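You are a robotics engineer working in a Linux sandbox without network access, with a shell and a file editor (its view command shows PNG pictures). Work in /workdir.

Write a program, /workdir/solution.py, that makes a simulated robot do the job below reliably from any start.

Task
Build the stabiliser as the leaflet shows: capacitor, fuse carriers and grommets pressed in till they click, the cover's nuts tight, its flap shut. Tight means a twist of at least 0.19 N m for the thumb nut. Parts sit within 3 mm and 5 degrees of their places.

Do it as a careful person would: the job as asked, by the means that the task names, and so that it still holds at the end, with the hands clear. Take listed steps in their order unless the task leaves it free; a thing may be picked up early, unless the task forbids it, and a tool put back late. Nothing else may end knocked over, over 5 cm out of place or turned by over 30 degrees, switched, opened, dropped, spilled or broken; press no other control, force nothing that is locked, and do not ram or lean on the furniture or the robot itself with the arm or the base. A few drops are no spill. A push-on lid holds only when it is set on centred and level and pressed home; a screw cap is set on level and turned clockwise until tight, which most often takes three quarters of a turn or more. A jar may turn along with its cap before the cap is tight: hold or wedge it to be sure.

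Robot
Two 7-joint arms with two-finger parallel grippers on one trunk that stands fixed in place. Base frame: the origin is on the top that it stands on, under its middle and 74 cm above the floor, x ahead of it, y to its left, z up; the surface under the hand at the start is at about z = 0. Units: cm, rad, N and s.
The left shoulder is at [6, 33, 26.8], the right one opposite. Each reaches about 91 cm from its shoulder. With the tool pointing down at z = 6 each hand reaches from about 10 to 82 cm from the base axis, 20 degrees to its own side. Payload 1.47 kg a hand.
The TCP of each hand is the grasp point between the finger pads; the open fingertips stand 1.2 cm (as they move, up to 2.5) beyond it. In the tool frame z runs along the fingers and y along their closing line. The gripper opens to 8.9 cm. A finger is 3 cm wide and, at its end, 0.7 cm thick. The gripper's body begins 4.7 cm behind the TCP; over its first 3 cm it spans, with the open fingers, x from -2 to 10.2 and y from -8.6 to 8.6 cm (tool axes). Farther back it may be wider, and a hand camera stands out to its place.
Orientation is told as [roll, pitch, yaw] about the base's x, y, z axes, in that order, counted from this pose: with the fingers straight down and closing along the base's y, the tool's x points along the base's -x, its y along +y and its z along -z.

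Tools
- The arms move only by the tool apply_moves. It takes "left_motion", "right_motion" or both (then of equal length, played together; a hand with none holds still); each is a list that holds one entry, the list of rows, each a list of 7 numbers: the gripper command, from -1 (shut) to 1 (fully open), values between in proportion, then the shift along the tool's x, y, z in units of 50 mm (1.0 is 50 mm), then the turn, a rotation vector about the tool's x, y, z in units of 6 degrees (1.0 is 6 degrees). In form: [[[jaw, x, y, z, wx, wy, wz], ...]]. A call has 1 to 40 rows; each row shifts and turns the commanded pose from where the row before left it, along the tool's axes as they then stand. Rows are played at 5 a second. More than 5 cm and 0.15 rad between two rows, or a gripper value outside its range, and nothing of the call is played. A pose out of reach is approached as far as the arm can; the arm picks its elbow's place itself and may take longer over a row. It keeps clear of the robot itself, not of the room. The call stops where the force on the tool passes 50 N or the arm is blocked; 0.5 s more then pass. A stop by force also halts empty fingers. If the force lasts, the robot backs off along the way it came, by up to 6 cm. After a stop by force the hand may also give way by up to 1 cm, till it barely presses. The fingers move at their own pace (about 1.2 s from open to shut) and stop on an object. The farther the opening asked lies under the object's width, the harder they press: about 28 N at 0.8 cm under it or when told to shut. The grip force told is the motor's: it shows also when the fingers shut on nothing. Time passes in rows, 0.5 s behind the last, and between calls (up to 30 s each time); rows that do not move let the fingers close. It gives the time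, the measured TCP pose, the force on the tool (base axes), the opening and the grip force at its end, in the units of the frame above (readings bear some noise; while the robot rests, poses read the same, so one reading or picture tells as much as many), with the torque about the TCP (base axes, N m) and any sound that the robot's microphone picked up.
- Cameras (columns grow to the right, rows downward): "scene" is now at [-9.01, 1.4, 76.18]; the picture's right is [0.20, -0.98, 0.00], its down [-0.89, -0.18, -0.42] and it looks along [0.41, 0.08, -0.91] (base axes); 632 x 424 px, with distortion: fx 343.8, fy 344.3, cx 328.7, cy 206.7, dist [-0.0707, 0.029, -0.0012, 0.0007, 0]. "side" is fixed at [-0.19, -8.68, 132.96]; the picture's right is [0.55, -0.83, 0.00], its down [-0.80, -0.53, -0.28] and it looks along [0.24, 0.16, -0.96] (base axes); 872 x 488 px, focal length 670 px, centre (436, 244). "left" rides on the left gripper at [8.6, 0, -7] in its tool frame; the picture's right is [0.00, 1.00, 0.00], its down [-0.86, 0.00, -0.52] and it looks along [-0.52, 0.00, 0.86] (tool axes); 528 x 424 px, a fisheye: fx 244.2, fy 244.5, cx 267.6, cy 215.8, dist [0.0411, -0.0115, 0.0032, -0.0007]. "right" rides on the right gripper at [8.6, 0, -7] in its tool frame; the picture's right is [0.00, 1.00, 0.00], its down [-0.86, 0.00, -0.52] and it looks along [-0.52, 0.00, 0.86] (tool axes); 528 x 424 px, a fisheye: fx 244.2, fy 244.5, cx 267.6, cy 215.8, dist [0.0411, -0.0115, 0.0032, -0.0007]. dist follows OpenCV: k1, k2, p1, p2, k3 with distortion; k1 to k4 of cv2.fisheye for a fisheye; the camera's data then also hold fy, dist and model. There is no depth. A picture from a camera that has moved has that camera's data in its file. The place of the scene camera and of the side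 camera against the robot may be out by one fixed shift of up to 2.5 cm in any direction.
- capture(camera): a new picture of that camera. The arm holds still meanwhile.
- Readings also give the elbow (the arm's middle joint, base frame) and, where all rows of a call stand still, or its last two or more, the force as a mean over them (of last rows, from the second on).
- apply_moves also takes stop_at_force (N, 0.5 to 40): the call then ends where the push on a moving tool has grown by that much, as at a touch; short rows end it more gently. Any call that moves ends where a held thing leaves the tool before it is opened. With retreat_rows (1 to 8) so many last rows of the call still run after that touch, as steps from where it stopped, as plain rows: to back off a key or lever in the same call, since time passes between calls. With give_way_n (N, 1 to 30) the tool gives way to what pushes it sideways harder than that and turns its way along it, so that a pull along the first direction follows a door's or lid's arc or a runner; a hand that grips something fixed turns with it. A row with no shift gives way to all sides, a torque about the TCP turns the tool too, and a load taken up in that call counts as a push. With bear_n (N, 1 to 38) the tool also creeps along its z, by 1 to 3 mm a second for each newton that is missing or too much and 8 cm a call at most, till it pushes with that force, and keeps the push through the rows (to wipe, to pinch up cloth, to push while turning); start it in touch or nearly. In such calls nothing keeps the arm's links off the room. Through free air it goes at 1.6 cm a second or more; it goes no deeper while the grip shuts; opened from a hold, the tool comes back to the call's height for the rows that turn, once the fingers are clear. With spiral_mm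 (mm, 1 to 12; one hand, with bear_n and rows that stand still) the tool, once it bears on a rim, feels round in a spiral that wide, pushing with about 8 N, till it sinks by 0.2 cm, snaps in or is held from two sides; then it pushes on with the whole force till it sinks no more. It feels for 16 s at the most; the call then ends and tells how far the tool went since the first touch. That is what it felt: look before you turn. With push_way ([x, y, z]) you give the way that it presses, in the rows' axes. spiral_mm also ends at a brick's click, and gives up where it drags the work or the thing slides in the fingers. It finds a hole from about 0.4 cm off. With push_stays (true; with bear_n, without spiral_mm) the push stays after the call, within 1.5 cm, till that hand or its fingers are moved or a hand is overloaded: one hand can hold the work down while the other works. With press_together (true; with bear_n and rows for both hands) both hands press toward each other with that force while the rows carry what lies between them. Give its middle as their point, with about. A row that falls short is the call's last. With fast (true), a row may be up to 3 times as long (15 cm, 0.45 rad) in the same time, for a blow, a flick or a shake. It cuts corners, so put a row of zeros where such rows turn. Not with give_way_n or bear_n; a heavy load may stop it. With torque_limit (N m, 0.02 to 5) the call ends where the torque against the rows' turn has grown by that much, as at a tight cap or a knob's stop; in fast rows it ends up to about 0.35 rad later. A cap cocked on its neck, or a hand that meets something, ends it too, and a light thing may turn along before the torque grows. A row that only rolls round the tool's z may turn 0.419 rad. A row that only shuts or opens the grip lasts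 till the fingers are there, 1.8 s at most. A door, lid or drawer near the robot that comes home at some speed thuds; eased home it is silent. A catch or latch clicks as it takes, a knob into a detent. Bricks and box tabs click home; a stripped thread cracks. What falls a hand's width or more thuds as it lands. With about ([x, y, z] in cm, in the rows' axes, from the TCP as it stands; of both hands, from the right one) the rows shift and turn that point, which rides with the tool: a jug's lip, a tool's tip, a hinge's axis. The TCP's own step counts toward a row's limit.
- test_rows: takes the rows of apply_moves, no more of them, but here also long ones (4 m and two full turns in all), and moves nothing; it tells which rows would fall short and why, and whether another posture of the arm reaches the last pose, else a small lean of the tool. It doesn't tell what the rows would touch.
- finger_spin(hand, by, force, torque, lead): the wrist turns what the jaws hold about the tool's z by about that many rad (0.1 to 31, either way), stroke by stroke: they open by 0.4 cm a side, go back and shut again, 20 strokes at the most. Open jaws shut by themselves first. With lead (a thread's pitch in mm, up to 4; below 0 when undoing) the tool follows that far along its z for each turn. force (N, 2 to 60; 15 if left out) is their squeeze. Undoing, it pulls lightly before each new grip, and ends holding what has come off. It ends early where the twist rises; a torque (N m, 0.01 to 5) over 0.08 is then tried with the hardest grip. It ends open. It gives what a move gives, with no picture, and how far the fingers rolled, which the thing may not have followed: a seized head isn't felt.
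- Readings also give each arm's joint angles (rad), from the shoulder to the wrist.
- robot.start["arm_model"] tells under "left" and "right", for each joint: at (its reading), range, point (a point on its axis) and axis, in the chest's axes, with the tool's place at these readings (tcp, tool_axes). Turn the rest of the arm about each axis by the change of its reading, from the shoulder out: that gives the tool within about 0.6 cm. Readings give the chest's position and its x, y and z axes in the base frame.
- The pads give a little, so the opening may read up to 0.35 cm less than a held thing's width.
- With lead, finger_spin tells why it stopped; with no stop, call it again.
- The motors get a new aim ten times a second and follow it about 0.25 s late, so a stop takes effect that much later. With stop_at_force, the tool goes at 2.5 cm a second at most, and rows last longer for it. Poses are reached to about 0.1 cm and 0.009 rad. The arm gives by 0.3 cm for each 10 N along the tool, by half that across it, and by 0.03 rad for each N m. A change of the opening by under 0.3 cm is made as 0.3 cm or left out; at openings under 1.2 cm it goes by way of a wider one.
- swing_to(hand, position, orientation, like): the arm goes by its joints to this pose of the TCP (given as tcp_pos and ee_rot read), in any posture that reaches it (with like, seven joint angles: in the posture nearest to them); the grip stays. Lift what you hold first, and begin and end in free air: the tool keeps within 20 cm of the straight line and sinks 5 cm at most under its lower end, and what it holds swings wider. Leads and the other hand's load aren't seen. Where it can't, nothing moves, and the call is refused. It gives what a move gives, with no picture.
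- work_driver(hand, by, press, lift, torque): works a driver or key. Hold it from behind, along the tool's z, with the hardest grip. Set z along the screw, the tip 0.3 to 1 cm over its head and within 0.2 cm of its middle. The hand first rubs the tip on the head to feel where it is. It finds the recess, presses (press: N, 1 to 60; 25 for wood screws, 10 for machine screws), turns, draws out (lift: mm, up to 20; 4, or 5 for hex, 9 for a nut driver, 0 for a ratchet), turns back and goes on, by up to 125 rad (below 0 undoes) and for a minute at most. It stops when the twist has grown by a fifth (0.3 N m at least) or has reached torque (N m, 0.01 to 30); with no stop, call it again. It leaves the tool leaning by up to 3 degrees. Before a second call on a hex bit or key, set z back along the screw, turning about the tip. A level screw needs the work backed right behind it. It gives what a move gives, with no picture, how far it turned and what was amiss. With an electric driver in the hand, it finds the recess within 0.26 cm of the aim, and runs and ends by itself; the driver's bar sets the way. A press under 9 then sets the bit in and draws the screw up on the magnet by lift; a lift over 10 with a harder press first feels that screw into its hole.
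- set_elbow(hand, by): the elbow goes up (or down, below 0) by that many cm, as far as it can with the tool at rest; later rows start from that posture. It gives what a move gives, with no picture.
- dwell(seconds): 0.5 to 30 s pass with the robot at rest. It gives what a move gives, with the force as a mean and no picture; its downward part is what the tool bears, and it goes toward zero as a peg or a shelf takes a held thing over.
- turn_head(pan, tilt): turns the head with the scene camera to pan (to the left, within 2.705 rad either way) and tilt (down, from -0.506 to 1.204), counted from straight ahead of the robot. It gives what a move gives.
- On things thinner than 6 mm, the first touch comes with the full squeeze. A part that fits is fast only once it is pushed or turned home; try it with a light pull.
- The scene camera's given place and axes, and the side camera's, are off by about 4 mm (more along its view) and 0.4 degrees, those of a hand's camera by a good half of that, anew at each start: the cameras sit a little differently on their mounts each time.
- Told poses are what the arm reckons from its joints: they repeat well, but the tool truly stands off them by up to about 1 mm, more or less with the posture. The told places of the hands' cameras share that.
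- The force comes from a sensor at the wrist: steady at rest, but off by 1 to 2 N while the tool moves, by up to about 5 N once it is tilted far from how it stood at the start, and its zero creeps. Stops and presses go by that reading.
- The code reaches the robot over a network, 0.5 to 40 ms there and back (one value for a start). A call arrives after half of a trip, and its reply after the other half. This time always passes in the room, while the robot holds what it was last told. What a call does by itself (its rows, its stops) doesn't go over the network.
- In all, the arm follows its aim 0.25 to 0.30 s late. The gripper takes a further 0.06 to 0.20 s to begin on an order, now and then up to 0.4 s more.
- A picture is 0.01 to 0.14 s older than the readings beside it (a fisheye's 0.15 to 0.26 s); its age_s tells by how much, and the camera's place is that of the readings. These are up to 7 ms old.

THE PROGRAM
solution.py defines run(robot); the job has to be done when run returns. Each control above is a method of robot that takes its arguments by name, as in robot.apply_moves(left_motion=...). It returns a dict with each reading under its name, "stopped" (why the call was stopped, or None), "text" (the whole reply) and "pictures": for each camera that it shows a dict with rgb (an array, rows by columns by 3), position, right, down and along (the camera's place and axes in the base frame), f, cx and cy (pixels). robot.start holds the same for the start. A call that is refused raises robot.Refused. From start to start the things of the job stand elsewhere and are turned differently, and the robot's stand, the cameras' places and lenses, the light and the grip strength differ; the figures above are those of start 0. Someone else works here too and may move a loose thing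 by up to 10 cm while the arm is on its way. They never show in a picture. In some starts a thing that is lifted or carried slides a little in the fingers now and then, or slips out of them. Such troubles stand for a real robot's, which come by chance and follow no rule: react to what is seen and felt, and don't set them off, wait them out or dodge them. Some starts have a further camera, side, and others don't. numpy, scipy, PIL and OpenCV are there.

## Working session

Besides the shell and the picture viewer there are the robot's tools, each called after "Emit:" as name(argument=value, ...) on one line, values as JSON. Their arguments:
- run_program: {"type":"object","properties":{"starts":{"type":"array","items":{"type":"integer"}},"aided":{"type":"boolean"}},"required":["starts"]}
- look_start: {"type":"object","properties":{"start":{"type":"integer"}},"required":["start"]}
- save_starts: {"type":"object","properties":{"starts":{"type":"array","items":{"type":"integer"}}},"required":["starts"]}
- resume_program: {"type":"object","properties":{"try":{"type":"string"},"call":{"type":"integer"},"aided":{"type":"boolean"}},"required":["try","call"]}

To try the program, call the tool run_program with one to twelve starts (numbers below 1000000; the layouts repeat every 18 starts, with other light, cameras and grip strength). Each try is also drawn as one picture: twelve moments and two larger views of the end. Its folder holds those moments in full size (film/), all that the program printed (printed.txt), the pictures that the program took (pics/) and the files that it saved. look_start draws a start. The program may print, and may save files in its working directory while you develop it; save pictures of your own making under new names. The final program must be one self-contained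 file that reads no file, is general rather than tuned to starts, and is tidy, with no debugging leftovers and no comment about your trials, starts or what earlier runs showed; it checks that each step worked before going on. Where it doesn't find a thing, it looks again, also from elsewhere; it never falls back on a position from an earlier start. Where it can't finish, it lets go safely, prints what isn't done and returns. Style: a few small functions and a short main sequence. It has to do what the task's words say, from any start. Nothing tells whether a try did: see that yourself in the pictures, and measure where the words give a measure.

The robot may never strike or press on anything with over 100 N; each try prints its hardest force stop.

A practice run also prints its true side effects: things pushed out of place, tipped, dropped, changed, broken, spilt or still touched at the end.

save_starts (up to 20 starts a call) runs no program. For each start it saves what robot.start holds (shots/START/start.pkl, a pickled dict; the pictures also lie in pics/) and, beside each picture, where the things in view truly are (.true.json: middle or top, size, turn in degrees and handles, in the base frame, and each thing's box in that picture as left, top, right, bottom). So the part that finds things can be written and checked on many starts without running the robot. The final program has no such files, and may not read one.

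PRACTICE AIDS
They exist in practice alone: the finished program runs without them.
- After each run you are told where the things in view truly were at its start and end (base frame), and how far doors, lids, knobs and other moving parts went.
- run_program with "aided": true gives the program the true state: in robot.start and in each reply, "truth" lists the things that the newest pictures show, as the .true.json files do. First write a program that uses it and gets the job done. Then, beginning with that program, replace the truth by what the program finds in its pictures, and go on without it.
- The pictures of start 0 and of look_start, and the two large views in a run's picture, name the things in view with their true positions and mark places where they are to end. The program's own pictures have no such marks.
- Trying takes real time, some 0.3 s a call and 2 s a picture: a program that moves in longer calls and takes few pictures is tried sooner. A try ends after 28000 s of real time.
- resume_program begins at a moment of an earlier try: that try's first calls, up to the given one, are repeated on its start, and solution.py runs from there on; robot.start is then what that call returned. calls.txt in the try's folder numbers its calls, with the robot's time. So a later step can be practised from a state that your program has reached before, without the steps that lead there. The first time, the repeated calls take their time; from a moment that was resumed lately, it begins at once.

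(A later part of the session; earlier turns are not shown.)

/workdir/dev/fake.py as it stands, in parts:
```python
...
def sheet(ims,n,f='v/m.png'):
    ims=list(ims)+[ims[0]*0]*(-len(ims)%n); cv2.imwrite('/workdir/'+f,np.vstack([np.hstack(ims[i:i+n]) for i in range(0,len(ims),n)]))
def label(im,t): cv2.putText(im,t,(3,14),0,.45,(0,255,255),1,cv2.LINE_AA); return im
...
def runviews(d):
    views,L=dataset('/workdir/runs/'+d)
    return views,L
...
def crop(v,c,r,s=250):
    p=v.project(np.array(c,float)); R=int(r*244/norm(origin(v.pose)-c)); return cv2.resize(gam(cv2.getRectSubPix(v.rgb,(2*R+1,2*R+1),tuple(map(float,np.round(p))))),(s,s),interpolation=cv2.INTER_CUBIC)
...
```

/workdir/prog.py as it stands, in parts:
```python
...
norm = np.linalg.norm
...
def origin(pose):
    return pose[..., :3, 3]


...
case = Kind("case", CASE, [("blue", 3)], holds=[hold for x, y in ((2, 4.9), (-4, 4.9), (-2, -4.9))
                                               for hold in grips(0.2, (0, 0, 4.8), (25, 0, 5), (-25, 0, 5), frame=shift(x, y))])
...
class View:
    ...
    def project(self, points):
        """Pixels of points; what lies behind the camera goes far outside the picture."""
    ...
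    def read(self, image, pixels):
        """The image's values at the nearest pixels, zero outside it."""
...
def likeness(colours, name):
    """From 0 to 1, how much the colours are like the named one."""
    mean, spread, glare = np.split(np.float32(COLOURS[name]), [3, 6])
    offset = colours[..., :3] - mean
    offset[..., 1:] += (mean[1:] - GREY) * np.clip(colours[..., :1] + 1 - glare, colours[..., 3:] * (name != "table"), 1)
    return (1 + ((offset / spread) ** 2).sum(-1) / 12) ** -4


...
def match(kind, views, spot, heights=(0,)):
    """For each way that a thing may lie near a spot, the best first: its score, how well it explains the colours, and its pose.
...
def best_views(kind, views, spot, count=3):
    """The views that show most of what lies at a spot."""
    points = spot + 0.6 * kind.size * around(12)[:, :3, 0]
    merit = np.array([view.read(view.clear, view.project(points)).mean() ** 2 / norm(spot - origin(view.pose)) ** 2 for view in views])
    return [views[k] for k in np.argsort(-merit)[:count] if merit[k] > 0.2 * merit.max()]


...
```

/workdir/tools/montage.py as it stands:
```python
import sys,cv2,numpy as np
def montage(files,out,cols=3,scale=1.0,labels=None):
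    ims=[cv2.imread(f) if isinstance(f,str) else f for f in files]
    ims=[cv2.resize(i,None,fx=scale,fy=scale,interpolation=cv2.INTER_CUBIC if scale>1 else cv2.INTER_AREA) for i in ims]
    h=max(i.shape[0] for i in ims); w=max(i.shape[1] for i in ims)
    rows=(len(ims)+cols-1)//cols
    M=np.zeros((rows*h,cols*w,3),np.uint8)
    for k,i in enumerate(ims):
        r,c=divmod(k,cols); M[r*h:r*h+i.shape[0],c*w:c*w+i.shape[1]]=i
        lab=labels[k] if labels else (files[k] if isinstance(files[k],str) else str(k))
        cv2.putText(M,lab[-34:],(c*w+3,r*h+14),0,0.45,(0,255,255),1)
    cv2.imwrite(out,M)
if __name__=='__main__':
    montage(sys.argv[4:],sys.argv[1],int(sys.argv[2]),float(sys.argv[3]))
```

```bash
cd /workdir && for s in 13 4; do echo "### $s"; grep -E "EXP (grommet|mb nut|cover)|^==|TROUBLE" runs/022_start$s/log.txt | sed -E 's/it sank and bears again, or is held from two sides; the commanded pose is now the measured one/SANK/g; s/k and bears again, or is held from two sides; the commanded pose is now the measured one/SANK/g' | cut -c1-330 | head -40; done
```

```text
### 13
== STEP place_case  call 4 cpu 1
== STEP press_in capacitor call 59 cpu 7
== STEP press_in fuse carrier call 191 cpu 14
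== STEP push_home fuse carrier call 281 cpu 20
== STEP press_in grommet call 290 cpu 20
  EXP grommet spiral [0 0] from [ 0.01 -0.  ] touch 2.70 end [0.16 0.13 0.14] IN 11s F[-0.2 -0.4  1.8] [([19.2, 6.3, 4.1], 101.0, 0), ([23.6, 8.6, 8.8], -78.0, 0)]  / anSANK['rst touch: [-0.1, -0.17, 0.02]']
  EXP grommet spiral [0.15 0.  ] from [0.23 0.04] touch 0.80 end [0.17 0.03 0.8 ] IN 7s F[-0.6 -0.3  0.8] [([19.2, 6.3, 4.1], 101.0, 0), ([23.7, 8.5, 8.8], -78.0, 1)] 
  EXP grommet spiral [-0.15  0.  ] from [-0.23  0.02] touch 2.99 end [ 0.33 -0.58  0.16] IN 16s F[-0.2 -0.4  2. ] [([19.7, 6.5, 4.1], 98.0, 0), ([24.4, 8.5, 8.7], -81.0, 1)]  / anSANK['st touch: [0.73, -0.36, -2.84]']
  EXP grommet spiral [0.   0.15] from [-0.01  0.14] touch 3.31 end [0.68 1.14 1.17] miss 17s F[-0.2 -0.1  1.3] [([19.7, 6.5, 4.1], 98.0, 0), ([22.8, 7.8, 8.7], -79.0, 2)]  / anSANK['t touch: [-0.85, -0.33, -1.56]'] / anSANK['st touch: [-0.02, -0.6, -0.57]']
  EXP grommet spiral [ 0.   -0.15] from [ 0.01 -0.19] touch 3.31 end [-0.2   2.09 -2.4 ] IN 27s F[-0.4  0.2  3.1] [([19.9, 6.6, 4.1], 97.0, 0), ([21.7, 8.6, 8.7], -79.0, 5)]  / anSANK['st touch: [-1.18, 0.03, -1.52]'] / anSANK['st touch: [-1.12, -0.34, -4.2]']
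  EXP grommet spiral [0.25 0.15] from [0.25 0.13] touch 2.94 end [-0.27  1.76 -2.39] IN 23s F[-0.2  0.2  2.6] [([20.0, 6.4, 4.1], 96.0, 0), ([22.1, 8.8, 8.7], -78.0, 6)]  / anSANK['st touch: [-0.68, 0.14, -1.16]'] / anSANK['st touch: [-1.02, 0.01, -4.14]']
  EXP grommet spiral [-0.25 -0.15] from [-0.19 -0.18] touch 2.94 end [0.85 1.09 1.16] miss 22s F[ 0.4 -0.5  1.2] [([20.0, 6.4, 4.1], 96.0, 0), ([22.9, 7.7, 8.9], -83.0, 1)]  / anSANK['t touch: [-0.76, -0.65, -1.18]'] / anSANK['t touch: [-0.19, -0.78, -0.59]']
  EXP grommet push [0 0] from [-0.03  0.03] touch 3.78 end [ 0.06 -0.    2.9 ] miss 2s F[-0.4 -1.3  2.5] [([20.0, 6.4, 4.1], 96.0, 0), ([23.8, 8.7, 8.8], -78.0, 0)] 
  EXP grommet push [0.15 0.  ] from [0.11 0.07] touch 3.70 end [ 0.17 -0.04  2.92] miss 2s F[-0.6 -0.8  2. ] [([20.0, 6.4, 4.1], 96.0, 0), ([23.8, 8.6, 8.8], -78.0, 0)] 
  EXP grommet push [-0.15  0.  ] from [-0.19 -0.05] touch 3.72 end [-0.21  0.03  2.89] miss 3s F[-2.1 -6.3 15.9] [([20.0, 6.4, 4.1], 96.0, 0), ([23.6, 8.9, 8.1], -78.0, 0)] 
  EXP grommet push [0.   0.15] from [0.09 0.17] touch 3.76 end [-0.07  0.13  2.91] miss 2s F[-0.6 -0.9  2.3] [([20.0, 6.4, 4.1], 96.0, 0), ([23.6, 8.8, 8.8], -78.0, 0)] 
  EXP grommet push [ 0.   -0.15] from [-0.01 -0.13] touch 3.71 end [ 0.02 -0.08  2.95] miss 2s F[-0.6 -0.8  2.1] [([20.0, 6.4, 4.1], 96.0, 0), ([23.8, 8.7, 8.7], -78.0, 0)] 
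  EXP grommet push [0.25 0.15] from [0.23 0.09] touch 3.65 end [0.28 0.18 2.92] miss 3s F[-0.6 -0.8  2.5] [([20.0, 6.4, 4.1], 96.0, 0), ([23.6, 8.4, 8.8], -78.0, 0)] 
  EXP grommet push [-0.25 -0.15] from [-0.3  -0.13] touch 3.70 end [-0.29 -0.17  2.95] miss 2s F[-0.4 -0.9  2. ] [([20.0, 6.4, 4.1], 96.0, 0), ([23.8, 9.0, 8.7], -78.0, 0)] 
== STEP push_home grommet call 438 cpu 27
  TROUBLE Trouble the case is not where it was < ['locate', 'push_home', 'attempt']
  TROUBLE Trouble the grommet does not snap in < ['push_home', 'attempt', 'attempt']
== END call 486 cpu 30
### 4
== STEP place_case  call 4 cpu 1
== STEP press_in capacitor call 62 cpu 7
== STEP press_in fuse carrier call 193 cpu 13
== STEP push_home fuse carrier call 300 cpu 24
== STEP press_in grommet call 308 cpu 25
  EXP grommet spiral [0 0] from [-0.03  0.  ] touch 0.94 end [-0.02  0.01  0.94] IN 7s F[ 0.6 -0.7 -0.4] [([31.8, 5.6, 4.1], 3.0, 0), ([33.3, 0.8, 8.8], 4.0, 0)] 
  EXP grommet spiral [0.15 0.  ] from [0.22 0.01] touch 2.98 end [-0.32  0.44  1.55] miss 34s F[ 1.3 -0.6 -0.1] [([31.8, 4.7, 5.1], 3.0, 12), ([33.3, 0.5, 8.3], 4.0, 7)]  / None['st touch: [0.12, -0.15, -0.01]'] / anSANK['t touch: [-0.66, -0.31, -1.43]']
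  EXP grommet spiral [-0.15  0.  ] from [0.11 0.17] touch 4.03 end [0.48 1.19 0.2 ] IN 6s F[ 1.  -0.9  1.6] [([32.4, 3.9, 5.9], 7.0, 15), ([34.0, -0.4, 8.5], 7.0, 11)]  / anSANK['st touch: [0.13, -0.59, -3.06]']
  EXP grommet spiral [0.   0.15] from [0.08 0.13] touch 3.83 end [ 0.12  1.19 10.69] miss 30s F[ 0.4 -0.9 -0.8] [([31.6, 4.4, 4.1], 6.0, 0), ([33.5, -0.3, 8.4], 7.0, 6)]  / anSANK['st touch: [0.21, -1.01, -1.03]'] / None['rst touch: [-0.06, 0.05, 7.91]']
  EXP grommet spiral [ 0.   -0.15] from [ 0.   -0.05] touch 3.03 end [-0.42 -0.55  1.1 ] IN 9s F[ 0.3 -0.7 -0.2] [([31.6, 4.4, 4.1], 6.0, 0), ([32.9, 1.4, 8.3], 4.0, 5)]  / anSANK['st touch: [-0.38, 0.37, -1.89]']
  EXP grommet spiral [0.25 0.15] from [0.23 0.16] touch 3.04 end [0.17 0.67 3.02] miss 15s F[-0.5 -1.4  1.2] [([31.6, 4.1, 4.1], 5.0, 0), ([33.7, 0.3, 8.3], 1.0, 7)]  / anSANK['st touch: [-0.09, -0.35, 0.01]'] / anSANK['rst touch: [0.01, -0.25, 0.01]']
  EXP grommet spiral [-0.25 -0.15] from [-0.28 -0.11] touch 1.59 end [-0.53 -0.01  1.09] IN 14s F[ 0.  -0.2  1.1] [([31.6, 4.0, 4.1], 4.0, 0), ([32.9, 0.8, 8.3], 3.0, 5)]  / anSANK['t touch: [-0.18, -0.13, -0.49]']
  EXP grommet push [0 0] from [-0.01  0.01] touch 3.77 end [ 0.07 -0.01  2.21] miss 3s F[ 0.3 -0.7 -0.6] [([31.6, 4.0, 4.1], 4.0, 0), ([33.4, 0.8, 8.3], 4.0, 5)] 
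  EXP grommet push [0.15 0.  ] from [ 0.13 -0.05] touch 3.67 end [0.11 0.05 2.3 ] miss 3s F[ 0.3 -0.8 -0.7] [([31.6, 4.0, 4.1], 4.0, 0), ([33.5, 0.8, 8.3], 4.0, 5)] 
  EXP grommet push [-0.15  0.  ] from [-0.16  0.05] touch 3.81 end [-0.16  0.02  2.1 ] miss 3s F[ 0.3 -0.7 -0.5] [([31.6, 4.0, 4.1], 4.0, 0), ([33.3, 0.8, 8.4], 4.0, 6)] 
  EXP grommet push [0.   0.15] from [-0.    0.17] touch 3.70 end [0.02 0.09 2.31] miss 3s F[-0.1  2.1  0.9] [([31.6, 4.0, 4.1], 4.0, 0), ([33.4, 0.6, 8.3], 4.0, 6)] 
  EXP grommet push [ 0.   -0.15] from [ 0.05 -0.18] touch 3.65 end [ 0.   -0.21  2.25] miss 3s F[ 0.2 -0.6 -0.5] [([31.6, 4.0, 4.1], 4.0, 0), ([33.3, 1.0, 8.4], 3.0, 5)] 
  EXP grommet push [0.25 0.15] from [0.27 0.16] touch 3.71 end [0.22 0.09 2.24] miss 3s F[0.2 1.8 0.9] [([31.6, 4.0, 4.1], 4.0, 0), ([33.6, 0.7, 8.3], 4.0, 5)] 
  EXP grommet push [-0.25 -0.15] from [-0.23 -0.15] touch 3.66 end [-0.26 -0.11  2.23] miss 3s F[ 0.2 -0.8 -0.6] [([31.6, 4.0, 4.1], 4.0, 0), ([33.2, 1.0, 8.3], 3.0, 6)] 
== STEP push_home grommet call 451 cpu 31
  TROUBLE Trouble the case is not where it was < ['locate', 'push_home', 'attempt']
  TROUBLE Trouble the grommet does not snap in < ['push_home', 'attempt', 'attempt']
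== END call 500 cpu 35
```

```bash
cd /workdir && for s in 15 2; do echo "### $s"; grep -E "EXP (grommet spiral|mb nut|umb nut|cover)|^==|TROUBLE" runs/022_start$s/log.txt | sed -E 's/(it sa|a)?n?k and bears again, or is held from two sides; the commanded pose is now the measured one/SANK/g; s/ F\[[^]]*\]//' | cut -c1-260 | head -50; done
```

```text
### 15
== STEP place_case  call 4 cpu 1
== STEP press_in capacitor call 59 cpu 7
  TROUBLE Trouble the part slipped out of the fingers < ['take', 'line', 'line']
== STEP press_in fuse carrier call 237 cpu 22
== STEP press_in grommet call 339 cpu 34
  EXP grommet spiral [0 0] from [ 0.05 -0.01] touch 2.74 end [0.09 0.07 0.31] IN 6s [([24.0, 0.1, 4.1], -90.0, 0), ([19.1, -1.4, 8.6], 90.0, 1)]  / SANK['rst touch: [0.02, 0.02, -2.35]']
  EXP grommet spiral [0.15 0.  ] from [ 0.14 -0.02] touch 2.82 end [ 0.29 -0.14  0.28] IN 23s [([23.8, 0.2, 4.1], -91.0, 0), ([19.1, -1.1, 8.3], 91.0, 1)]  / None['irst touch: [-0.17, 0.19, 0.0]']
  EXP grommet spiral [-0.15  0.  ] from [-0.17  0.  ] touch 3.24 end [ 0.04 -0.97  3.18] miss 16s [([23.2, 0.1, 4.1], -93.0, 0), ([18.1, -1.4, 8.6], 90.0, 2)]  / SANK['rst touch: [-0.51, 0.13, 0.01]'] / SANK['rst touch: [-0.38, 0.08, 0.01]']
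  EXP grommet spiral [0.   0.15] from [0.03 0.1 ] touch 2.91 end [0.43 0.05 1.7 ] miss 25s [([22.6, 0.1, 4.1], -97.0, 0), ([19.1, -1.0, 8.7], 86.0, 1)]  / SANK['rst touch: [-0.44, 0.14, 0.01]'] / SANK['rst touch: [0.37, 0.33, -1.18]']
  EXP grommet spiral [ 0.   -0.15] from [-0.  -0.1] touch 2.23 end [-0.05  0.84 -2.28] IN 18s [([22.4, 0.1, 4.1], -98.0, 0), ([19.8, -1.5, 8.5], 91.0, 4)]  / SANK['st touch: [0.86, -0.04, -4.03]']
  EXP grommet spiral [0.25 0.15] from [0.2  0.21] touch 1.75 end [ 0.22  0.91 -2.29] IN 14s [([22.4, 0.1, 4.1], -98.0, 0), ([19.8, -1.3, 8.7], 90.0, 4)]  / SANK['rst touch: [0.73, -0.04, -4.0]']
  EXP grommet spiral [-0.25 -0.15] from [-0.23 -0.19] touch 1.73 end [-0.71  0.75 -2.3 ] IN 16s [([22.4, 0.1, 4.1], -98.0, 0), ([19.6, -2.2, 8.7], 90.0, 5)]  / SANK['st touch: [0.95, -0.47, -4.01]']
== STEP push_home grommet call 478 cpu 40
  TROUBLE Trouble the case is not where it was < ['locate', 'push_home', 'attempt']
  TROUBLE Trouble the grommet does not snap in < ['push_home', 'attempt', 'attempt']
== END call 526 cpu 44
### 2
== STEP place_case  call 4 cpu 1
== STEP press_in capacitor call 57 cpu 7
== STEP press_in fuse carrier call 187 cpu 13
== STEP press_in grommet call 272 cpu 20
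  EXP grommet spiral [0 0] from [-0.01  0.02] touch 2.69 end [-0.16  0.14  0.15] IN 11s [([23.3, -5.4, 4.1], 144.0, 0), ([25.1, -0.6, 8.8], 145.0, 1)]  / SANK['rst touch: [-0.2, -0.03, 0.02]']
  EXP grommet spiral [0.15 0.  ] from [ 0.18 -0.01] touch 3.01 end [-0.08  0.38  2.99] miss 14s [([23.2, -5.5, 4.1], 145.0, 0), ([25.0, -0.8, 8.8], 146.0, 2)]  / SANK['st touch: [-0.25, -0.06, 0.01]'] / SANK['irst touch: [-0.23, 0.0, 0.01]']
  EXP grommet spiral [-0.15  0.  ] from [-0.14  0.02] touch 3.28 end [-0.43  0.39  0.13] IN 20s [([23.1, -5.4, 4.1], 146.0, 0), ([24.8, -0.6, 8.8], 145.0, 1)]  / SANK['t touch: [-0.32, -0.07, -0.64]'] / SANK['rst touch: [-0.17, 0.04, 0.02]']
  EXP grommet spiral [0.   0.15] from [0.03 0.16] touch 3.03 end [0.04 0.42 2.99] miss 16s [([23.1, -5.4, 4.1], 146.0, 0), ([25.1, -0.9, 8.7], 145.0, 1)]  / SANK['st touch: [-0.13, -0.06, 0.01]'] / SANK['rst touch: [0.02, -0.04, 0.02]']
  EXP grommet spiral [ 0.   -0.15] from [-0.02 -0.16] touch 3.29 end [-0.44  0.36  0.16] IN 18s [([23.1, -5.4, 4.1], 146.0, 0), ([24.7, -0.7, 8.8], 145.0, 0)]  / SANK['t touch: [-0.63, -0.15, -3.14]']
  EXP grommet spiral [0.25 0.15] from [0.28 0.19] touch 2.98 end [-0.56  0.42  0.13] IN 26s [([23.0, -5.5, 4.1], 146.0, 0), ([24.5, -0.6, 8.8], 146.0, 1)]  / SANK['rst touch: [-0.2, -0.05, 0.02]'] / SANK['st touch: [-0.65, 0.44, -2.84]']
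  EXP grommet spiral [-0.25 -0.15] from [-0.15 -0.15] touch 3.29 end [-0.55  0.46  0.12] IN 21s [([23.0, -5.5, 4.1], 146.0, 0), ([24.5, -0.7, 8.8], 146.0, 1)]  / SANK['t touch: [-0.45, -0.46, -0.28]'] / SANK['st touch: [-0.26, 0.22, -2.84]']
== STEP press_in grommet call 417 cpu 26
== STEP put_on_cover  call 446 cpu 31
  EXP cover (0, 0) [ 0.03 -0.02 -0.05]
  EXP cover (0.2, 0) [0.2  0.   1.54]
  EXP cover (-0.2, 0) [-0.13 -0.04 -0.07]
  EXP cover (0, 0.2) [-0.03  0.21  1.54]
  EXP cover (0, -0.2) [ 0.02 -0.21  1.56]
  EXP cover (0.4, 0) [ 0.38 -0.    1.54]
  EXP cover (-0.4, 0) [-0.43 -0.    1.54]
== STEP tighten_nut  call 492 cpu 35
  EXP umb nut spiral [0 0] from [-0.02 -0.01] touch 1.12 end [-0.07 -0.04  0.5 ] IN 9s [([22.7, -5.5, 4.1], 147.0, 0), ([30.9, -10.6, 10.0], 21.0, 0)]  / SANK['st touch: [-0.01, 0.02, -0.09]']
  EXP umb nut spiral [0.15 0.  ] from [0.18 0.01] touch 1.19 end [-0.2  -0.05  0.48] IN 7s [([22.7, -5.6, 4.7], 146.0, 4), ([30.5, -10.8, 9.4], 16.0, 3)]  / SANK['t touch: [-0.27, -0.34, -0.71]']
  EXP umb nut spiral [-0.15  0.  ] from [-0.04  0.15] touch 1.63 end [-0.08  0.33  0.49] IN 8s [([23.2, -5.7, 4.7], 147.0, 4), ([30.9, -10.8, 9.4], 12.0, 4)]  / SANK['st touch: [0.02, -0.12, -0.05]']
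  EXP umb nut spiral [0.   0.15] from [0.1  0.35] touch 1.51 end [0.29 0.67 0.5 ] IN 8s [([23.6, -5.7, 4.7], 147.0, 4), ([31.4, -10.7, 9.4], 11.0, 3)]  / SANK['rst touch: [0.0, -0.12, -0.03]']
  EXP umb nut spiral [ 0.   -0.15] from [ 0.05 -0.08] touch 1.36 end [0.25 0.19 0.51] IN 8s [([23.2, -5.4, 4.7], 147.0, 4), ([31.1, -10.4, 9.4], 12.0, 4)]  / SANK['st touch: [0.02, -0.06, -0.04]']
  EXP umb nut spiral [0.25 0.15] from [0.29 0.32] touch 1.55 end [0.07 0.44 0.4 ] IN 19s [([22.9, -5.6, 4.5], 145.0, 2), ([30.7, -11.0, 9.0], 8.0, 2)]  / None['st touch: [-0.23, -0.3, -0.14]']
  EXP umb nut spiral [-0.25 -0.15] from [-0.3  -0.14] touch 1.25 end [0.02 0.27 0.47] IN 8s [([23.2, -5.6, 4.7], 146.0, 4), ([31.0, -10.7, 9.4], 13.0, 4)]  / SANK['st touch: [0.01, -0.01, -0.05]']
  TROUBLE Trouble the part slipped out of the fingers < ['take', 'line', 'line']
  TROUBLE Trouble the thumb nut does not go in < ['offer', 'tighten_nut', 'attempt']
== END call 689 cpu 56
```

```bash
cd /workdir && tools/lg 021 420
```

```text
#### 021_start0
place_case  call 4
press_in capacitor call 109;o 3+ 0.11,-0.00:0.33
press_in fuse carrier call 144;!the part slipped out of the fingers<take;o 1+ 0.00,0.00:0.67
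press_in fuse carrier call 240;!NoWay no arm can get there<first_of x2;!the fuse carrier has moved<pick;!NoWay no arm can get there<first_of x4;o 1+ 0.00,0.00:0.63
press_in grommet call 561;o 9- 0.11,0.09:2.90;o 45- -0.44,0.09:3.01;!the grommet does not go in<offer;o 9- 0.11,0.09:2.89;o 45- -0.44,0.09:3.26;!the grommet does not go in<offer;o 9- 0.11,0.09:2.87;o 45- -0.44,0.09:3.25;!the grommet does not go in<offer;o 9- 0.11,0.09:2.90;o 45- -0.44,0.09:3.35;!the grommet does not go in<offer;o 9- 0.11,0.09:2.83;o 45- -0.44,0.09:3.41;!the grommet does not go in<offer;!the part slip
press_in grommet call 2070;o 2+ -0.11,0.00:0.85
put_on_cover  call 2099;o 45- -0.44,0.09:2.00;!the cover does not go in<offer;!NoWay no arm can get there<first_of x14;Stopped at the cover: no arm can get there. Not done: cover, thumb nut 1, thumb nut 2, flap.;!NoWay no arm can get there<first_of x2;== END call 2257;

#### 021_start10
place_case  call 4
press_in capacitor call 105;o 3+ 0.11,-0.00:0.37
press_in fuse carrier call 140;o 2+ -0.11,0.00:0.69
press_in fuse carrier call 192;!the fingers missed the fuse carrier<pick;o 8+ 0.11,-0.09:0.68
press_in grommet call 292;!the part slipped out of the fingers<take;o 9- 0.11,0.09:2.93;o 2+ -0.11,-0.00:1.08
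press_in grommet call 401;!NoWay no arm can get there<first_of;!no grommet is to be seen<find;!NoWay no arm can get there<first_of;!the fingers missed the grommet<pick x2;!NoWay no arm can get there<first_of x3;Stopped at the grommet 2: no arm can get there. Not done: grommet 2, cover, thumb nut 1, thumb nut 2, flap.;== END call 719;

#### 021_start13
place_case  call 4
press_in capacitor call 58;o 2+ -0.11,-0.00:0.15
press_in fuse carrier call 89;o 1+ 0.00,0.00:0.62
push_home fuse carrier call 118
press_in fuse carrier call 127;o 1+ 0.00,0.00:0.56
press_in grommet call 175;o 9- 0.11,0.09:2.23;o 45- -0.44,0.09:3.12;!the grommet does not go in<offer;o 2+ -0.11,-0.00:0.75
press_in grommet call 453;o 1+ 0.00,0.00:0.53
put_on_cover  call 478;o 1+ 0.00,0.00:0.03
tighten_nut  call 504;o 3+ 0.11,-0.00:0.56
tighten_nut  call 565;o 2+ -0.11,-0.00:0.56
shut_flap  call 596;== END call 608;

#### 021_start2
place_case  call 4
press_in capacitor call 57;o 2+ -0.11,-0.00:0.22
press_in fuse carrier call 85;REF it found no way there; no;o 2+ -0.11,-0.00:0.52
press_in fuse carrier call 117;o 6+ -0.11,-0.09:0.57
push_home fuse carrier call 167
press_in grommet call 175;o 9- 0.11,0.09:2.87;o 2+ -0.11,-0.00:0.78
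press_in grommet call 236;o 8+ 0.11,-0.09:0.51
put_on_cover  call 285;o 1+ 0.00,0.00:-0.01
tighten_nut  call 308;o 1+ 0.00,0.00:0.58
tighten_nut  call 366;o 5+ -0.00,0.09:0.64
shut_flap  call 406;== END call 418;

#### 021_start3
place_case  call 4
press_in capacitor call 60;!the part slipped out of the fingers<take;!no capacitor is to be seen<find x3;!nw x4;!no capacitor is to be seen<find;!NoWay the arm met something<travel;!no capacitor is to be seen<find;!nw x9;!NoWay no arm can get there<first_of;!nw x8;!NoWay no arm can get there<first_of;!nw x8;!NoWay no arm can get there<first_of;!nw x6;!no capacitor is to be seen<find;Stopped at the capacitor: no capac

#### 021_start5
place_case  call 4;!nw x6
press_in capacitor call 107;o 9- 0.11,0.09:1.53;o 45- -0.44,0.09:1.64;!the capacitor does not go in<offer;o 9- 0.11,0.09:1.51;o 45- -0.44,0.09:1.66;!the capacitor does not go in<offer;o 9- 0.11,0.09:1.47;o 45- -0.44,0.09:1.65;!the capacitor does not go in<offer;o 1+ 0.00,0.00:0.31
press_in fuse carrier call 852;o 1+ 0.00,0.00:0.59
press_in fuse carrier call 878;!the fingers missed the fuse carrier<pick;o 1+ 0.00,0.00:0.62
press_in grommet call 978;!NoWay no arm can get there<first_of;o 1+ 0.00,0.00:0.72
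press_in grommet call 1042;o 1+ 0.00,0.00:0.55
put_on_cover  call 1072;o 1+ 0.00,0.00:0.04
tighten_nut  call 1095;o 7+ -0.11,0.09:0.59
tighten_nut  call 1176;o 2+ -0.11,0.00:0.55
shut_flap  call 1228;== END call 1239;

#### 021_start6
place_case  call 4
press_in capacitor call 106;o 1+ 0.00,0.00:0.33
press_in fuse carrier call 130;o 1+ 0.00,0.00:0.58
press_in fuse carrier call 178;o 2+ -0.11,-0.00:0.59
press_in grommet call 212;o 9- 0.11,0.09:2.93;o 2+ -0.11,0.00:0.77
press_in grommet call 283;o 9- 0.11,0.09:2.11;o 45- -0.44,0.09:3.23;!the grommet does not go in<offer;!NoWay no arm can get there<first_of;o 5+ 0.00,0.09:0.59
put_on_cover  call 606;o 1+ 0.00,0.00:0.15
tighten_nut  call 634;o 5+ -0.00,0.09:0.55
tighten_nut  call 728;o 2+ -0.11,0.00:0.62
shut_flap  call 785;== END call 796;

#### 021_start9
place_case  call 4
press_in capacitor call 57;o 1+ 0.00,0.00:0.41
press_in fuse carrier call 81;o 1+ 0.00,0.00:0.61
press_in fuse carrier call 127;!NoWay no arm can get there<first_of x8;Stopped at the fuse carrier 2: no arm can get there. Not done: fuse carrier 2, grommet 1, grommet 2, cover, thumb nut 1, thumb nut 2, flap.;== END call 409;
```

```bash
cd /workdir
cat dev/fake.py | head -120; for s in 0 3 10; do grep -n -B4 "slipped out" runs/021_start$s/log.txt | cut -c1-200; done; grep -n -B3 "slipped out" runs/022_start15/log.txt | cut -c1-200
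```

```text
import sys,pickle; sys.path[:0]=['/workdir','/workdir/dev','/workdir/tools']
from prog import *
from montage import montage
np.set_printoptions(precision=2,suppress=True,linewidth=170)
class Fake:
    class Refused(Exception): pass
    def __init__(s,n): s.start=pickle.load(open(f'/workdir/shots/{n}/start.pkl','rb'))
def setup(n):
    r=Fake(n); room=Room(); L,R=Arm(r,'left',room),Arm(r,'right',room); L.other,R.other=R,L
    return r,room,L,R
def teleport(*arms):
    def travel(s,goal,joints):
        route=s.route(joints); print('  travel',s.side,origin(goal),joints,'vias',len(route)-1); s.joints=joints; s.pose=goal; s.parked=False
    Arm.travel=travel
import glob,json
def dataset(d):
    L=pickle.load(open(d+'/log.pkl','rb')); views=[]
    files=[f for f in sorted(glob.glob(d+'/pics/*.png'),key=lambda f:int(f.split('/')[-1].split('_')[0])) if f.endswith(('left.png','right.png')) and '/000_' not in f]
    for e,f in zip(L['log'],files[max(len(files)-len(L['log']),0):]):
        p=json.load(open(f[:-4]+'.json')); p['rgb']=cv2.imread(f)[:,:,::-1].copy()
        v=View(p,e['tool'],e['opening']); v.__dict__.update(e); views.append(v)
    return views,L
def gam(im,g=.65): return (255*(np.clip(im,0,255)/255.)**g).astype(np.uint8)[:,:,::-1].copy()
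def hmap(h,s=3,top=12):
    im=cv2.applyColorMap((np.clip(h/top,0,1)*255).astype(np.uint8),cv2.COLORMAP_TURBO)[::-1,::-1]; return cv2.resize(im,None,fx=s,fy=s,interpolation=0)
KIND={'stabiliser case':'case','painted cover':'cover','capacitor':'capacitor','fuse carrier':'carrier','cable grommet':'grommet','thumb nut':'nut'}
KIND={k:globals()[v] for k,v in KIND.items()}
def datasets(pat="01[23]*"):
    for d in sorted(glob.glob("/workdir/runs/"+pat)):
        try: views,L=dataset(d)
        except FileNotFoundError: continue
        yield d.split('/')[-1],views,L
def overlay(kind,pose,v,r=None,s=300,reach=2):
    c=place(pose,[kind.solid.centre])[0]; p=v.project(c); R=int((r or kind.size*1.25)*244/norm(origin(v.pose)-c))
    p=np.round(p); im=cv2.resize(gam(cv2.getRectSubPix(v.rgb,(2*R+1,2*R+1),tuple(map(float,p)))),(s,s),interpolation=cv2.INTER_CUBIC); k=s/(2*R+1)
    pts,ac,tg=trace(kind,pose,v,reach); px=v.project(place(pose,pts))
    for a,b in zip(px,tg):
        cv2.circle(im,tuple(np.round(((a-p+R+.5)*k-.5)*16).astype(int)),16,(0,0,255) if norm(a-b)>1 else (255,0,255),-1,cv2.LINE_AA,4)
    return im
def sheet(ims,n,f='v/m.png'):
    ims=list(ims)+[ims[0]*0]*(-len(ims)%n); cv2.imwrite('/workdir/'+f,np.vstack([np.hstack(ims[i:i+n]) for i in range(0,len(ims),n)]))
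def label(im,t): cv2.putText(im,t,(3,14),0,.45,(0,255,255),1,cv2.LINE_AA); return im
FLAT_=np.array([1,1,.01,.001,.001,.3]); MOUNT_=np.array([.2,.2,.3,.004,.004,.004])
def calibrated():
    f='/tmp/mounts.pkl'
    import os
    M=pickle.load(open(f,'rb')) if os.path.exists(f) else {}
    for d,views,L in datasets():
        sv=[v for v in views if v.tag=='survey']
        for side in('left','right'):
            if (d,side) not in M:
                sp=spots(case,sv,1)[0]
                vs=[v for v in views if v.tag=='stabiliser case' and v.side==side]
                pose=match(case,vs,sp)[0][2]; vs+=best_views(case,[v for v in sv if v.side==side],sp,2)
                pose=shift(*origin(pose)[:2])@turn('z',np.degrees(np.arctan2(pose[1,0],pose[0,0])))
                M[d,side]=refine(case,pose,vs,FLAT_,mount=MOUNT_,reaches=(8,6,3,2,2))[2]; pickle.dump(M,open(f,'wb'))
        for v in views: v.pose=v.told@M[d,v.side]
        yield d,views,L
def closeviews(views,L,name):
    ts=[t for t in L['truth'] if t['name']==name]
    for t in ts:
        vs=[v for v in views if v.tag==name and min(ts,key=lambda u:norm(v.project(np.array(u['centre']))-v.centre-[0,-30])) is t]
        if vs: yield t,vs
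def world(d,views):
    r,room,A,B=setup(int(d.split('start')[1])%18); arms=[A,B]
    sv=[v for v in views if v.tag=='survey']; room.find_walls(sv,.5)
    for arm in arms:
        places = shift(arm.points[0, 0] + np.array([[20], [28]]), arm.points[0, 1] * np.array([1, 1.25]), 50)
        joints, cost = arm.postures(chain(places, around(8), DOWN)); arm.home=arm.joints=joints[cost.argmin()]
    room.redraw(sv); room.carve(*views)
    sp=spots(case,sv,1)[0]; room.unit=Thing(case,refine(case,match(case,best_views(case,sv,sp),sp)[0][2],best_views(case,sv,sp),FLAT)[0]); room.clear(CASE,room.unit.pose,1.3)
    for s in room.fixtures: room.clear(s,np.eye(4),1)
    return room,arms,sv
def gname(h): return f"w{h[0]}l{np.degrees(np.arccos(-h[1][2,2])):.0f}{'u' if h[1][2,0]>.01 else 'd' if h[1][2,0]<-.01 else ''}"
def worst(room,tool,opening):
    b=gripper(opening).balls(); c=place(tool,b[:,:3]); g=np.array([room.gap(c[i:i+1],b[i:i+1,3]) for i in range(len(b))]); k=g.argmin()
    return f"{g[k]:.2f} ball {b[k]} at {c[k]} (case {place(inv(room.unit.pose),c[k:k+1])[0]})"
def explain(arms,kind,P,play=1.4,lim=-1.5):
    room=arms[0].room
    for w,g in kind.holds:
        Ts=chain(P,kind.turns,g); Ts=Ts[(Ts[:,2,2]<-.45)&(abs(Ts[:,2,1])<.3)]
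        if not len(Ts): continue
        b=gripper(w+play).balls(); gp=np.min([room.gap(place(shift(z=z)@Ts,b[:,:3]),b[:,3]) for z in (0,1.5,4)],0); T=Ts[gp.argmax()]
        if gp.max()>lim: print('  ',gname((w,g)),f'{gp.max():.2f}',worst(room,T,w+play).split('(')[0],[a.postures(shift(z=RISE)@T[None],T[None])[1] for a in arms])
def why(arm,T):
    st=T[None]; self=arm
    rate=Arm.rate; got=[]
    def r(s,j,re): got.append((j,re)); return rate(s,j,re)
    Arm.rate=r; arm.postures(st); Arm.rate=rate
    J,R=got[0]; seen=[]
    for j,re in zip(J,R):
        if not re or any(abs(j-k).max()<.3 for k in seen): continue
        seen.append(j); joints=j[None]
        balls = gripper(4.0).balls(1.5)
        body, tips = self.body(joints), place(self.frames(joints)[:, 7] @ self.tool, balls[:, :3])
        centres, radii = np.concatenate([body, tips], 1), np.r_[self.radii, balls[:, 3]]
        outer, inner = np.r_[self.link >= 6, np.ones(len(balls), bool)], self.link <= 2
        other, palm = self.other, gripper(OPEN).balls(3)
        theirs = np.vstack([other.body(other.home), place(other.frames(other.home)[7] @ other.tool, palm[:, :3])])
        gaps = [self.room.gap(body[:, ~inner], self.radii[~inner]), (self.room.wall_distance(body) - self.radii).min(1),
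                between(centres, radii, theirs[None], np.r_[other.radii, palm[:, 3]] + 1),
                between(centres[:, outer], radii[outer], body[:, inner], self.radii[inner])]
        print('   ',arm.side,j,f'slack {arm.slack(j):.2f} room/wall/other/self',np.ravel(gaps))
def runviews(d):
    views,L=dataset('/workdir/runs/'+d)
    return views,L
NAMED={k.name:k for k in (case,cover,capacitor,carrier,grommet,nut)}
def crop(v,c,r,s=250):
    p=v.project(np.array(c,float)); R=int(r*244/norm(origin(v.pose)-c)); return cv2.resize(gam(cv2.getRectSubPix(v.rgb,(2*R+1,2*R+1),tuple(map(float,np.round(p))))),(s,s),interpolation=cv2.INTER_CUBIC)
def full(n):
    kind=case
    seats=[(a[0] if len(a)==2 else cover if nm=='cover' else nut,a[-1]) for nm,f,*a in STEPS if a and f is not push_home]
    for k,s in seats[:n]: kind=kind.joined(k,s)
    return kind
def unitkind(v):
    return next(k for k in FULL if len(k.solid.pieces)>=v.joined)
FULL=[full(n) for n in range(9)]
def truepose(v,name='stabiliser case'):
    t=[t for t in v.truth if t['name']==name][0]; return shift(*t['centre'][:2])@turn('z',t['yaw'])
def rel(a,b):
205-#157 apply l t=253.3 p=[22.23, 39.31, 2.92] F=[0.2, 0.2, 0.4] w=5.62  {'stop_at_force': 8}  
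206-#158 apply l t=254.9 p=[22.21, 39.3, 2.97] F=[-0.3, 0.4, 0.3] w=4.61    
207-#159 apply l t=256.9 p=[22.14, 39.27, 9.96] F=[0.0, 0.2, -0.3] w=4.61    
208-#160 swing l t=258.7 p=[35.95, 27.03, 14.64] F=[-1.1, -2.7, -0.1] w=1.04 dq=0.22 q=[0.15 0.01 0.03 2.27 0.01 1.4  0.21]  STOP stopped (left hand): the held thing left the tool; the commanded pose 
209:  TROUBLE Trouble the part slipped out of the fingers < ['take', 'swing', 'travel']
--
2376-#1754 apply r t=3125.9 p=[23.51, 7.67, 15.45] F=[0.3, 0.9, 0.6] w=1.3    
2377-  TROUBLE Trouble the grommet does not go in < ['offer', 'press_in', 'attempt']
2378-#1755 apply r t=3126.8 p=[23.48, 7.6, 16.0] F=[0.3, 0.9, 0.4] w=1.3    
2379-#1756 swing r t=3131.0 p=[40.7, -7.31, 10.29] F=[0.5, 0.7, 0.7] w=0.0 dq=0.05 q=[ 0.64  0.13  0.06  2.26 -0.2   0.87  2.33]  STOP stopped (right hand): the held thing left the tool; the commanded
2380:  TROUBLE Trouble the part slipped out of the fingers < ['take', 'swing', 'travel']
92-#71 apply r t=101.7 p=[32.89, 7.97, 10.28] F=[-0.1, 0.0, -0.1] w=3.81    
93-#72 apply r t=104.4 p=[32.89, 7.99, 5.2] F=[-0.1, 0.1, 0.0] w=3.81  {'stop_at_force': 8}  
94-#73 apply r t=106.2 p=[32.89, 7.99, 5.22] F=[-0.1, 0.1, 0.5] w=2.74    
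95-#74 apply r t=107.8 p=[32.89, 8.0, 11.72] F=[-0.2, 0.1, -0.2] w=0.0   STOP stopped in row 6 (right hand): the held thing left the tool; the comma 
96:  TROUBLE Trouble the part slipped out of the fingers < ['take', 'line', 'line']
431-#306 apply l t=515.5 p=[43.11, -11.9, 3.22] F=[0.2, 0.2, 0.1] w=2.28  {'stop_at_force': 8}  
432-#307 apply l t=517.2 p=[43.12, -11.92, 3.24] F=[0.1, 0.3, 0.1] w=1.29    
433-#308 apply l t=519.2 p=[43.17, -11.88, 10.23] F=[0.0, 0.2, 0.0] w=1.29    
434-#309 swing l t=521.0 p=[35.96, -6.85, 14.31] F=[-0.1, 0.3, 0.4] w=0.0 dq=0.89 q=[ 1.    0.19 -0.08  2.07  0.03  0.88 -1.56]  STOP stopped (left hand): the held thing left the tool; the commanded p
435:  TROUBLE Trouble the part slipped out of the fingers < ['take', 'swing', 'travel']
91-#70 apply r t=106.8 p=[35.39, 9.2, 5.22] F=[0.3, -0.4, -0.5] w=3.76  {'stop_at_force': 8}  
92-#71 apply r t=108.5 p=[35.39, 9.2, 5.23] F=[-0.2, 0.0, -0.1] w=2.76    
93-#72 apply r t=110.6 p=[35.37, 9.24, 12.33] F=[0.0, -0.2, 0.1] w=0.0   STOP stopped in row 7 (right hand): the held thing left the tool; the comma 
94:  TROUBLE Trouble the part slipped out of the fingers < ['take', 'line', 'line']
```

```bash
cd /workdir && sed -n 120,200p dev/fake.py | cut -c1-220; sed -n 96,260p runs/021_start3/log.txt | grep -vE "^#" | cut -c1-220 | head -50
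```

```text
def rel(a,b):
    d=step_of(inv(a)@b); return np.r_[d[:3],np.degrees(d[3:])]
def parts(self,joints,hand=None):
    balls = self.hand() if hand is None else hand
    body, tips = self.body(joints), place(self.frames(joints)[:, 7] @ self.tool, balls[:, :3])
    centres, radii = np.concatenate([body, tips], 1), np.r_[self.radii, balls[:, 3]]
    outer, inner = np.r_[self.link >= 6, np.ones(len(balls), bool)], self.link <= 2
    other, palm = self.other, gripper(OPEN).balls(3); posture=other.joints
    theirs = np.vstack([other.body(posture), place(other.frames(posture)[7] @ other.tool, palm[:, :3])])
    return dict(room=self.room.gap(body[:, ~inner], self.radii[~inner]),wall=(self.room.wall_distance(body) - self.radii).min(1),other=between(centres, radii, theirs[None], np.r_[other.radii, palm[:, 3]] + 1),
                self=between(centres[:, outer], radii[outer], body[:, inner], self.radii[inner]),hand=self.room.gap(tips, balls[:, 3]))
def noway(pat):
    a,goal,j=pickle.load(open(glob.glob('/workdir/runs/'+pat)[0],'rb')); a.room.index(); return a,goal,j
  TROUBLE Trouble the part slipped out of the fingers < ['take', 'line', 'line']
  find_walls [0.0s] -48.7 69.3
  match [0.1s] case n=3 c=[20.89 13.12  4.1 ] up=[0. 0. 1.] q=0.71 s=[390]
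  match [0.1s] case n=2 c=[61.52 34.31  4.1 ] up=[0. 0. 1.] q=0.09 s=[38]
  refine [0.1s] case c=[20.87 12.98  4.1 ] yaw=-89.3 up=[-0.  0.  1.] share=0.89 moved=[-0.01 -0.13 -0.  ] [ 0. -0. -0.] truth [20.9, 13.0, 4.1] yaw -89.0 tilt 0
  match [0.2s] capacitor n=3 c=[44.66 54.2   2.25] up=[0. 0. 1.] q=0.28 s=[270, 242, 189]
  match [0.2s] capacitor n=3 c=[45.34 -2.27  2.25] up=[0. 0. 1.] q=0.20 s=[150, 44, 3]
  match [0.2s] capacitor n=3 c=[44.91 62.26  1.37] up=[-1.  0.  0.] q=0.23 s=[278, 245, 173]
  match [0.2s] capacitor n=3 c=[46.54 36.4   2.25] up=[0. 0. 1.] q=0.15 s=[156, 121, 29]
  match [0.2s] capacitor n=3 c=[ 10.71 -32.72   2.25] up=[0. 0. 1.] q=0.16 s=[172, 141, 51]
  match [0.1s] capacitor n=1 c=[45.05 62.49  2.25] up=[0. 0. 1.] q=0.12 s=[61, 53, 34]
  match [0.1s] capacitor n=1 c=[45.59 50.33  1.37] up=[-1.  0.  0.] q=0.23 s=[83, 80, 65]
  match [0.1s] capacitor n=1 c=[71.95 61.91  2.25] up=[0. 0. 1.] q=0.14 s=[50, 37, 15]
  match [0.1s] capacitor n=2 c=[45.71 51.47  1.37] up=[-1.  0.  0.] q=0.20 s=[158, 143, 136]
  match [0.3s] capacitor n=2 c=[45.73 51.44  4.7 ] up=[ 0.36 -0.02  0.93] q=0.26 s=[207, 191, 178] raised
  refine [0.0s] capacitor c=[45.75 51.42  4.75] yaw=160.3 up=[ 0.25 -0.01  0.97] share=0.37 moved=[ 0.02 -0.02  0.05] [-4.3 -5.7 21.6] truth [36.1, 9.2, 1.4] yaw -71.0 tilt 90
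  refine [0.0s] capacitor c=[45.6  52.01  4.12] yaw=58.3 up=[-1.    0.02  0.04] share=0.29 moved=[-0.43 -0.12  0.25] [-2.8  9.9  1.8] truth [36.1, 9.2, 1.4] yaw -71.0 tilt 90
  refine [0.0s] capacitor c=[45.35 51.9   3.23] yaw=-134.1 up=[ 0.31  0.36 -0.88] share=0.39 moved=[-0.07 -0.06 -0.23] [-2.3  9.9 -1.8] truth [36.1, 9.2, 1.4] yaw -71.0 tilt 90
  match [0.1s] capacitor n=1 c=[45.63 -2.96  2.25] up=[0. 0. 1.] q=0.30 s=[62, 11, 6]
  match [0.1s] capacitor n=1 c=[45.28 13.18  2.25] up=[0. 0. 1.] q=0.21 s=[53, 47, 13]
  match [0.1s] capacitor n=1 c=[69.49 -0.68  1.37] up=[-1.  0.  0.] q=0.17 s=[68, 53, 16]
  match [0.1s] capacitor n=2 c=[45.76 -2.91  2.25] up=[0. 0. 1.] q=0.24 s=[116, 38, 13]
  match [0.3s] capacitor n=2 c=[45.88 -2.83  3.7 ] up=[-0.11  0.1   0.99] q=0.27 s=[131, 70, 14] raised
  refine [0.0s] capacitor c=[45.78 -3.03  2.25] yaw=-7.9 up=[ 0. -0.  1.] share=0.17 moved=[ 0.02 -0.12  0.  ] [-0. -0. -0.] truth [36.1, 9.2, 1.4] yaw -71.0 tilt 90
  match [0.1s] capacitor n=1 c=[52.78 63.16  2.25] up=[0. 0. 1.] q=0.17 s=[83, 78, 58]
  match [0.1s] capacitor n=1 c=[48.51 62.93  2.25] up=[0. 0. 1.] q=0.21 s=[70, 41, 29]
  match [0.1s] capacitor n=1 c=[52.58 56.84  2.25] up=[0. 0. 1.] q=0.16 s=[86, 81, 56]
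  match [0.2s] capacitor n=2 c=[48.58 62.02  2.25] up=[0. 0. 1.] q=0.15 s=[96, 67, 29]
  match [0.3s] capacitor n=2 c=[47.62 63.93  6.19] up=[ 0.02 -0.17  0.99] q=0.21 s=[139, 72, 49] raised
  refine [0.0s] capacitor c=[47.6  63.91  6.26] yaw=179.0 up=[-0.05 -0.08  1.  ] share=0.29 moved=[-0.02 -0.02  0.07] [-5.  -3.9 -2.7] truth [36.1, 9.2, 1.4] yaw -71.0 tilt 90
  TROUBLE Trouble no capacitor is to be seen < ['find', 'fetch', 'press_in']
  find_walls [0.0s] -48.7 69.3
  match [0.1s] case n=3 c=[20.88 12.95  4.1 ] up=[0. 0. 1.] q=0.71 s=[386]
  match [0.1s] case n=2 c=[62.8 35.   4.1] up=[0. 0. 1.] q=0.07 s=[31]
  refine [0.1s] case c=[20.86 12.99  4.1 ] yaw=-89.3 up=[-0.  0.  1.] share=0.89 moved=[-0.02  0.04  0.  ] [ 0.  -0.  -0.4] truth [20.9, 13.0, 4.1] yaw -89.0 tilt 0
  match [0.3s] capacitor n=3 c=[-0.93 41.39  1.37] up=[-1.  0.  0.] q=0.13 s=[212, 175, 74]
  match [0.1s] capacitor n=2 c=[53.07 63.51  1.37] up=[-1.  0.  0.] q=0.19 s=[156, 148, 109]
  match [0.2s] capacitor n=2 c=[16.31 47.8   2.25] up=[0. 0. 1.] q=0.29 s=[110, 66, 56]
  match [0.2s] capacitor n=3 c=[ 35.1  -32.32   2.25] up=[0. 0. 1.] q=0.15 s=[146, 20, -11]
  match [0.2s] capacitor n=3 c=[45.26 -2.36  2.25] up=[0. 0. 1.] q=0.19 s=[147, 77, 3]
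  match [0.1s] capacitor n=1 c=[16.56 47.81  2.25] up=[0. 0. 1.] q=0.25 s=[64, 56, 38]
  match [0.1s] capacitor n=1 c=[ 9.84 36.2   2.25] up=[0. 0. 1.] q=0.20 s=[74, 67, 50]
  match [0.1s] capacitor n=1 c=[37.25 47.61  2.25] up=[0. 0. 1.] q=0.23 s=[45, 44, 24]
  match [0.2s] capacitor n=2 c=[16.17 49.07  2.25] up=[0. 0. 1.] q=0.24 s=[123, 85, 54]
  match [0.3s] capacitor n=2 c=[16.84 49.56  3.4 ] up=[0.37 0.02 0.93] q=0.28 s=[145, 102, 69] raised
  refine [0.0s] capacitor c=[17.03 49.55  3.04] yaw=-19.7 up=[0.49 0.13 0.86] share=0.13 moved=[ 0.19 -0.02 -0.36] [ 3.5 -9.5 -1.1] truth [36.1, 9.2, 1.4] yaw -71.0 tilt 90
```

```bash
cd /workdir && cat > /tmp/a.py <<'E'
from fake import *
views,L=runviews('021_start3')
vs=[v for v in views if 96<v.n<150][:10]
print([ (v.n,v.caller) for v in vs])
c=np.array([36.1,9.2,1.4])
b=best_views(capacitor,vs,c,4)
ims=[crop(v,c,9,300) for v in b]
for v in b:
    p=v.project(c+[0,0,1.2]); print(v.read(v.colour,p[None]),likeness(v.read(v.colour,p[None]),'navy'))
print([(q,p) for s,q,p in match(capacitor,b[:3],c)][0])
sheet(ims,4)
E
tools/py /tmp/a.py
```

```text
[(98, 'look'), (101, 'look'), (104, 'look'), (107, 'look'), (110, 'look'), (115, 'look'), (120, 'look'), (126, 'look'), (131, 'look'), (137, 'look')]
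[[-0.02 -0.25 -0.38  0.  ]] [0.12]
[[ 0.7  -0.21 -0.13  0.11]] [0.07]
[[ 0.24 -0.23 -0.3   0.  ]] [0.14]
[[ 0.09 -0.26 -0.31  0.  ]] [0.08]
(np.float64(0.6138176948997144), array([[ 0.  , -0.38,  0.93, 34.  ],
       [ 0.  ,  0.93,  0.38,  8.35],
       [-1.  ,  0.  ,  0.  ,  1.37],
       [ 0.  ,  0.  ,  0.  ,  1.  ]]))
```

View /workdir/v/m.png

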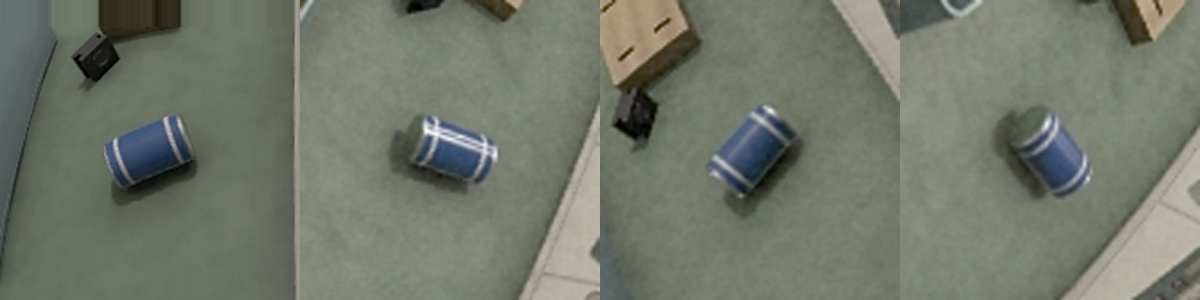

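```bash
cd /workdir && cat > /tmp/a.py <<'E'
from fake import *
views,L=runviews('021_start3')
vs=[v for v in views if 96<v.n]
c=np.array([36.1,9.2,1.4]); ax=np.array([.93,.38,0])
ims=[]
for sgn in (1,-1):
    sc=[(lambda d:(sgn*ax@d/norm(d))/norm(d)**1.5*v.read(v.clear,v.project(c)[None])[0])(origin(v.pose)-c) for v in vs]
    for k in np.argsort(sc)[::-1][:3]: ims.append(label(crop(vs[k],c,3.6,300),f'{sgn} {vs[k].n}'))
    up=[v for v in views if v.n<96 and v.caller=='look'][-2:]
    ims.append(crop(up[sgn>0],[32.9,8,2.4],3.6,300))
sheet(ims,4)
E
tools/py /tmp/a.py
```

```text
(no output)
```

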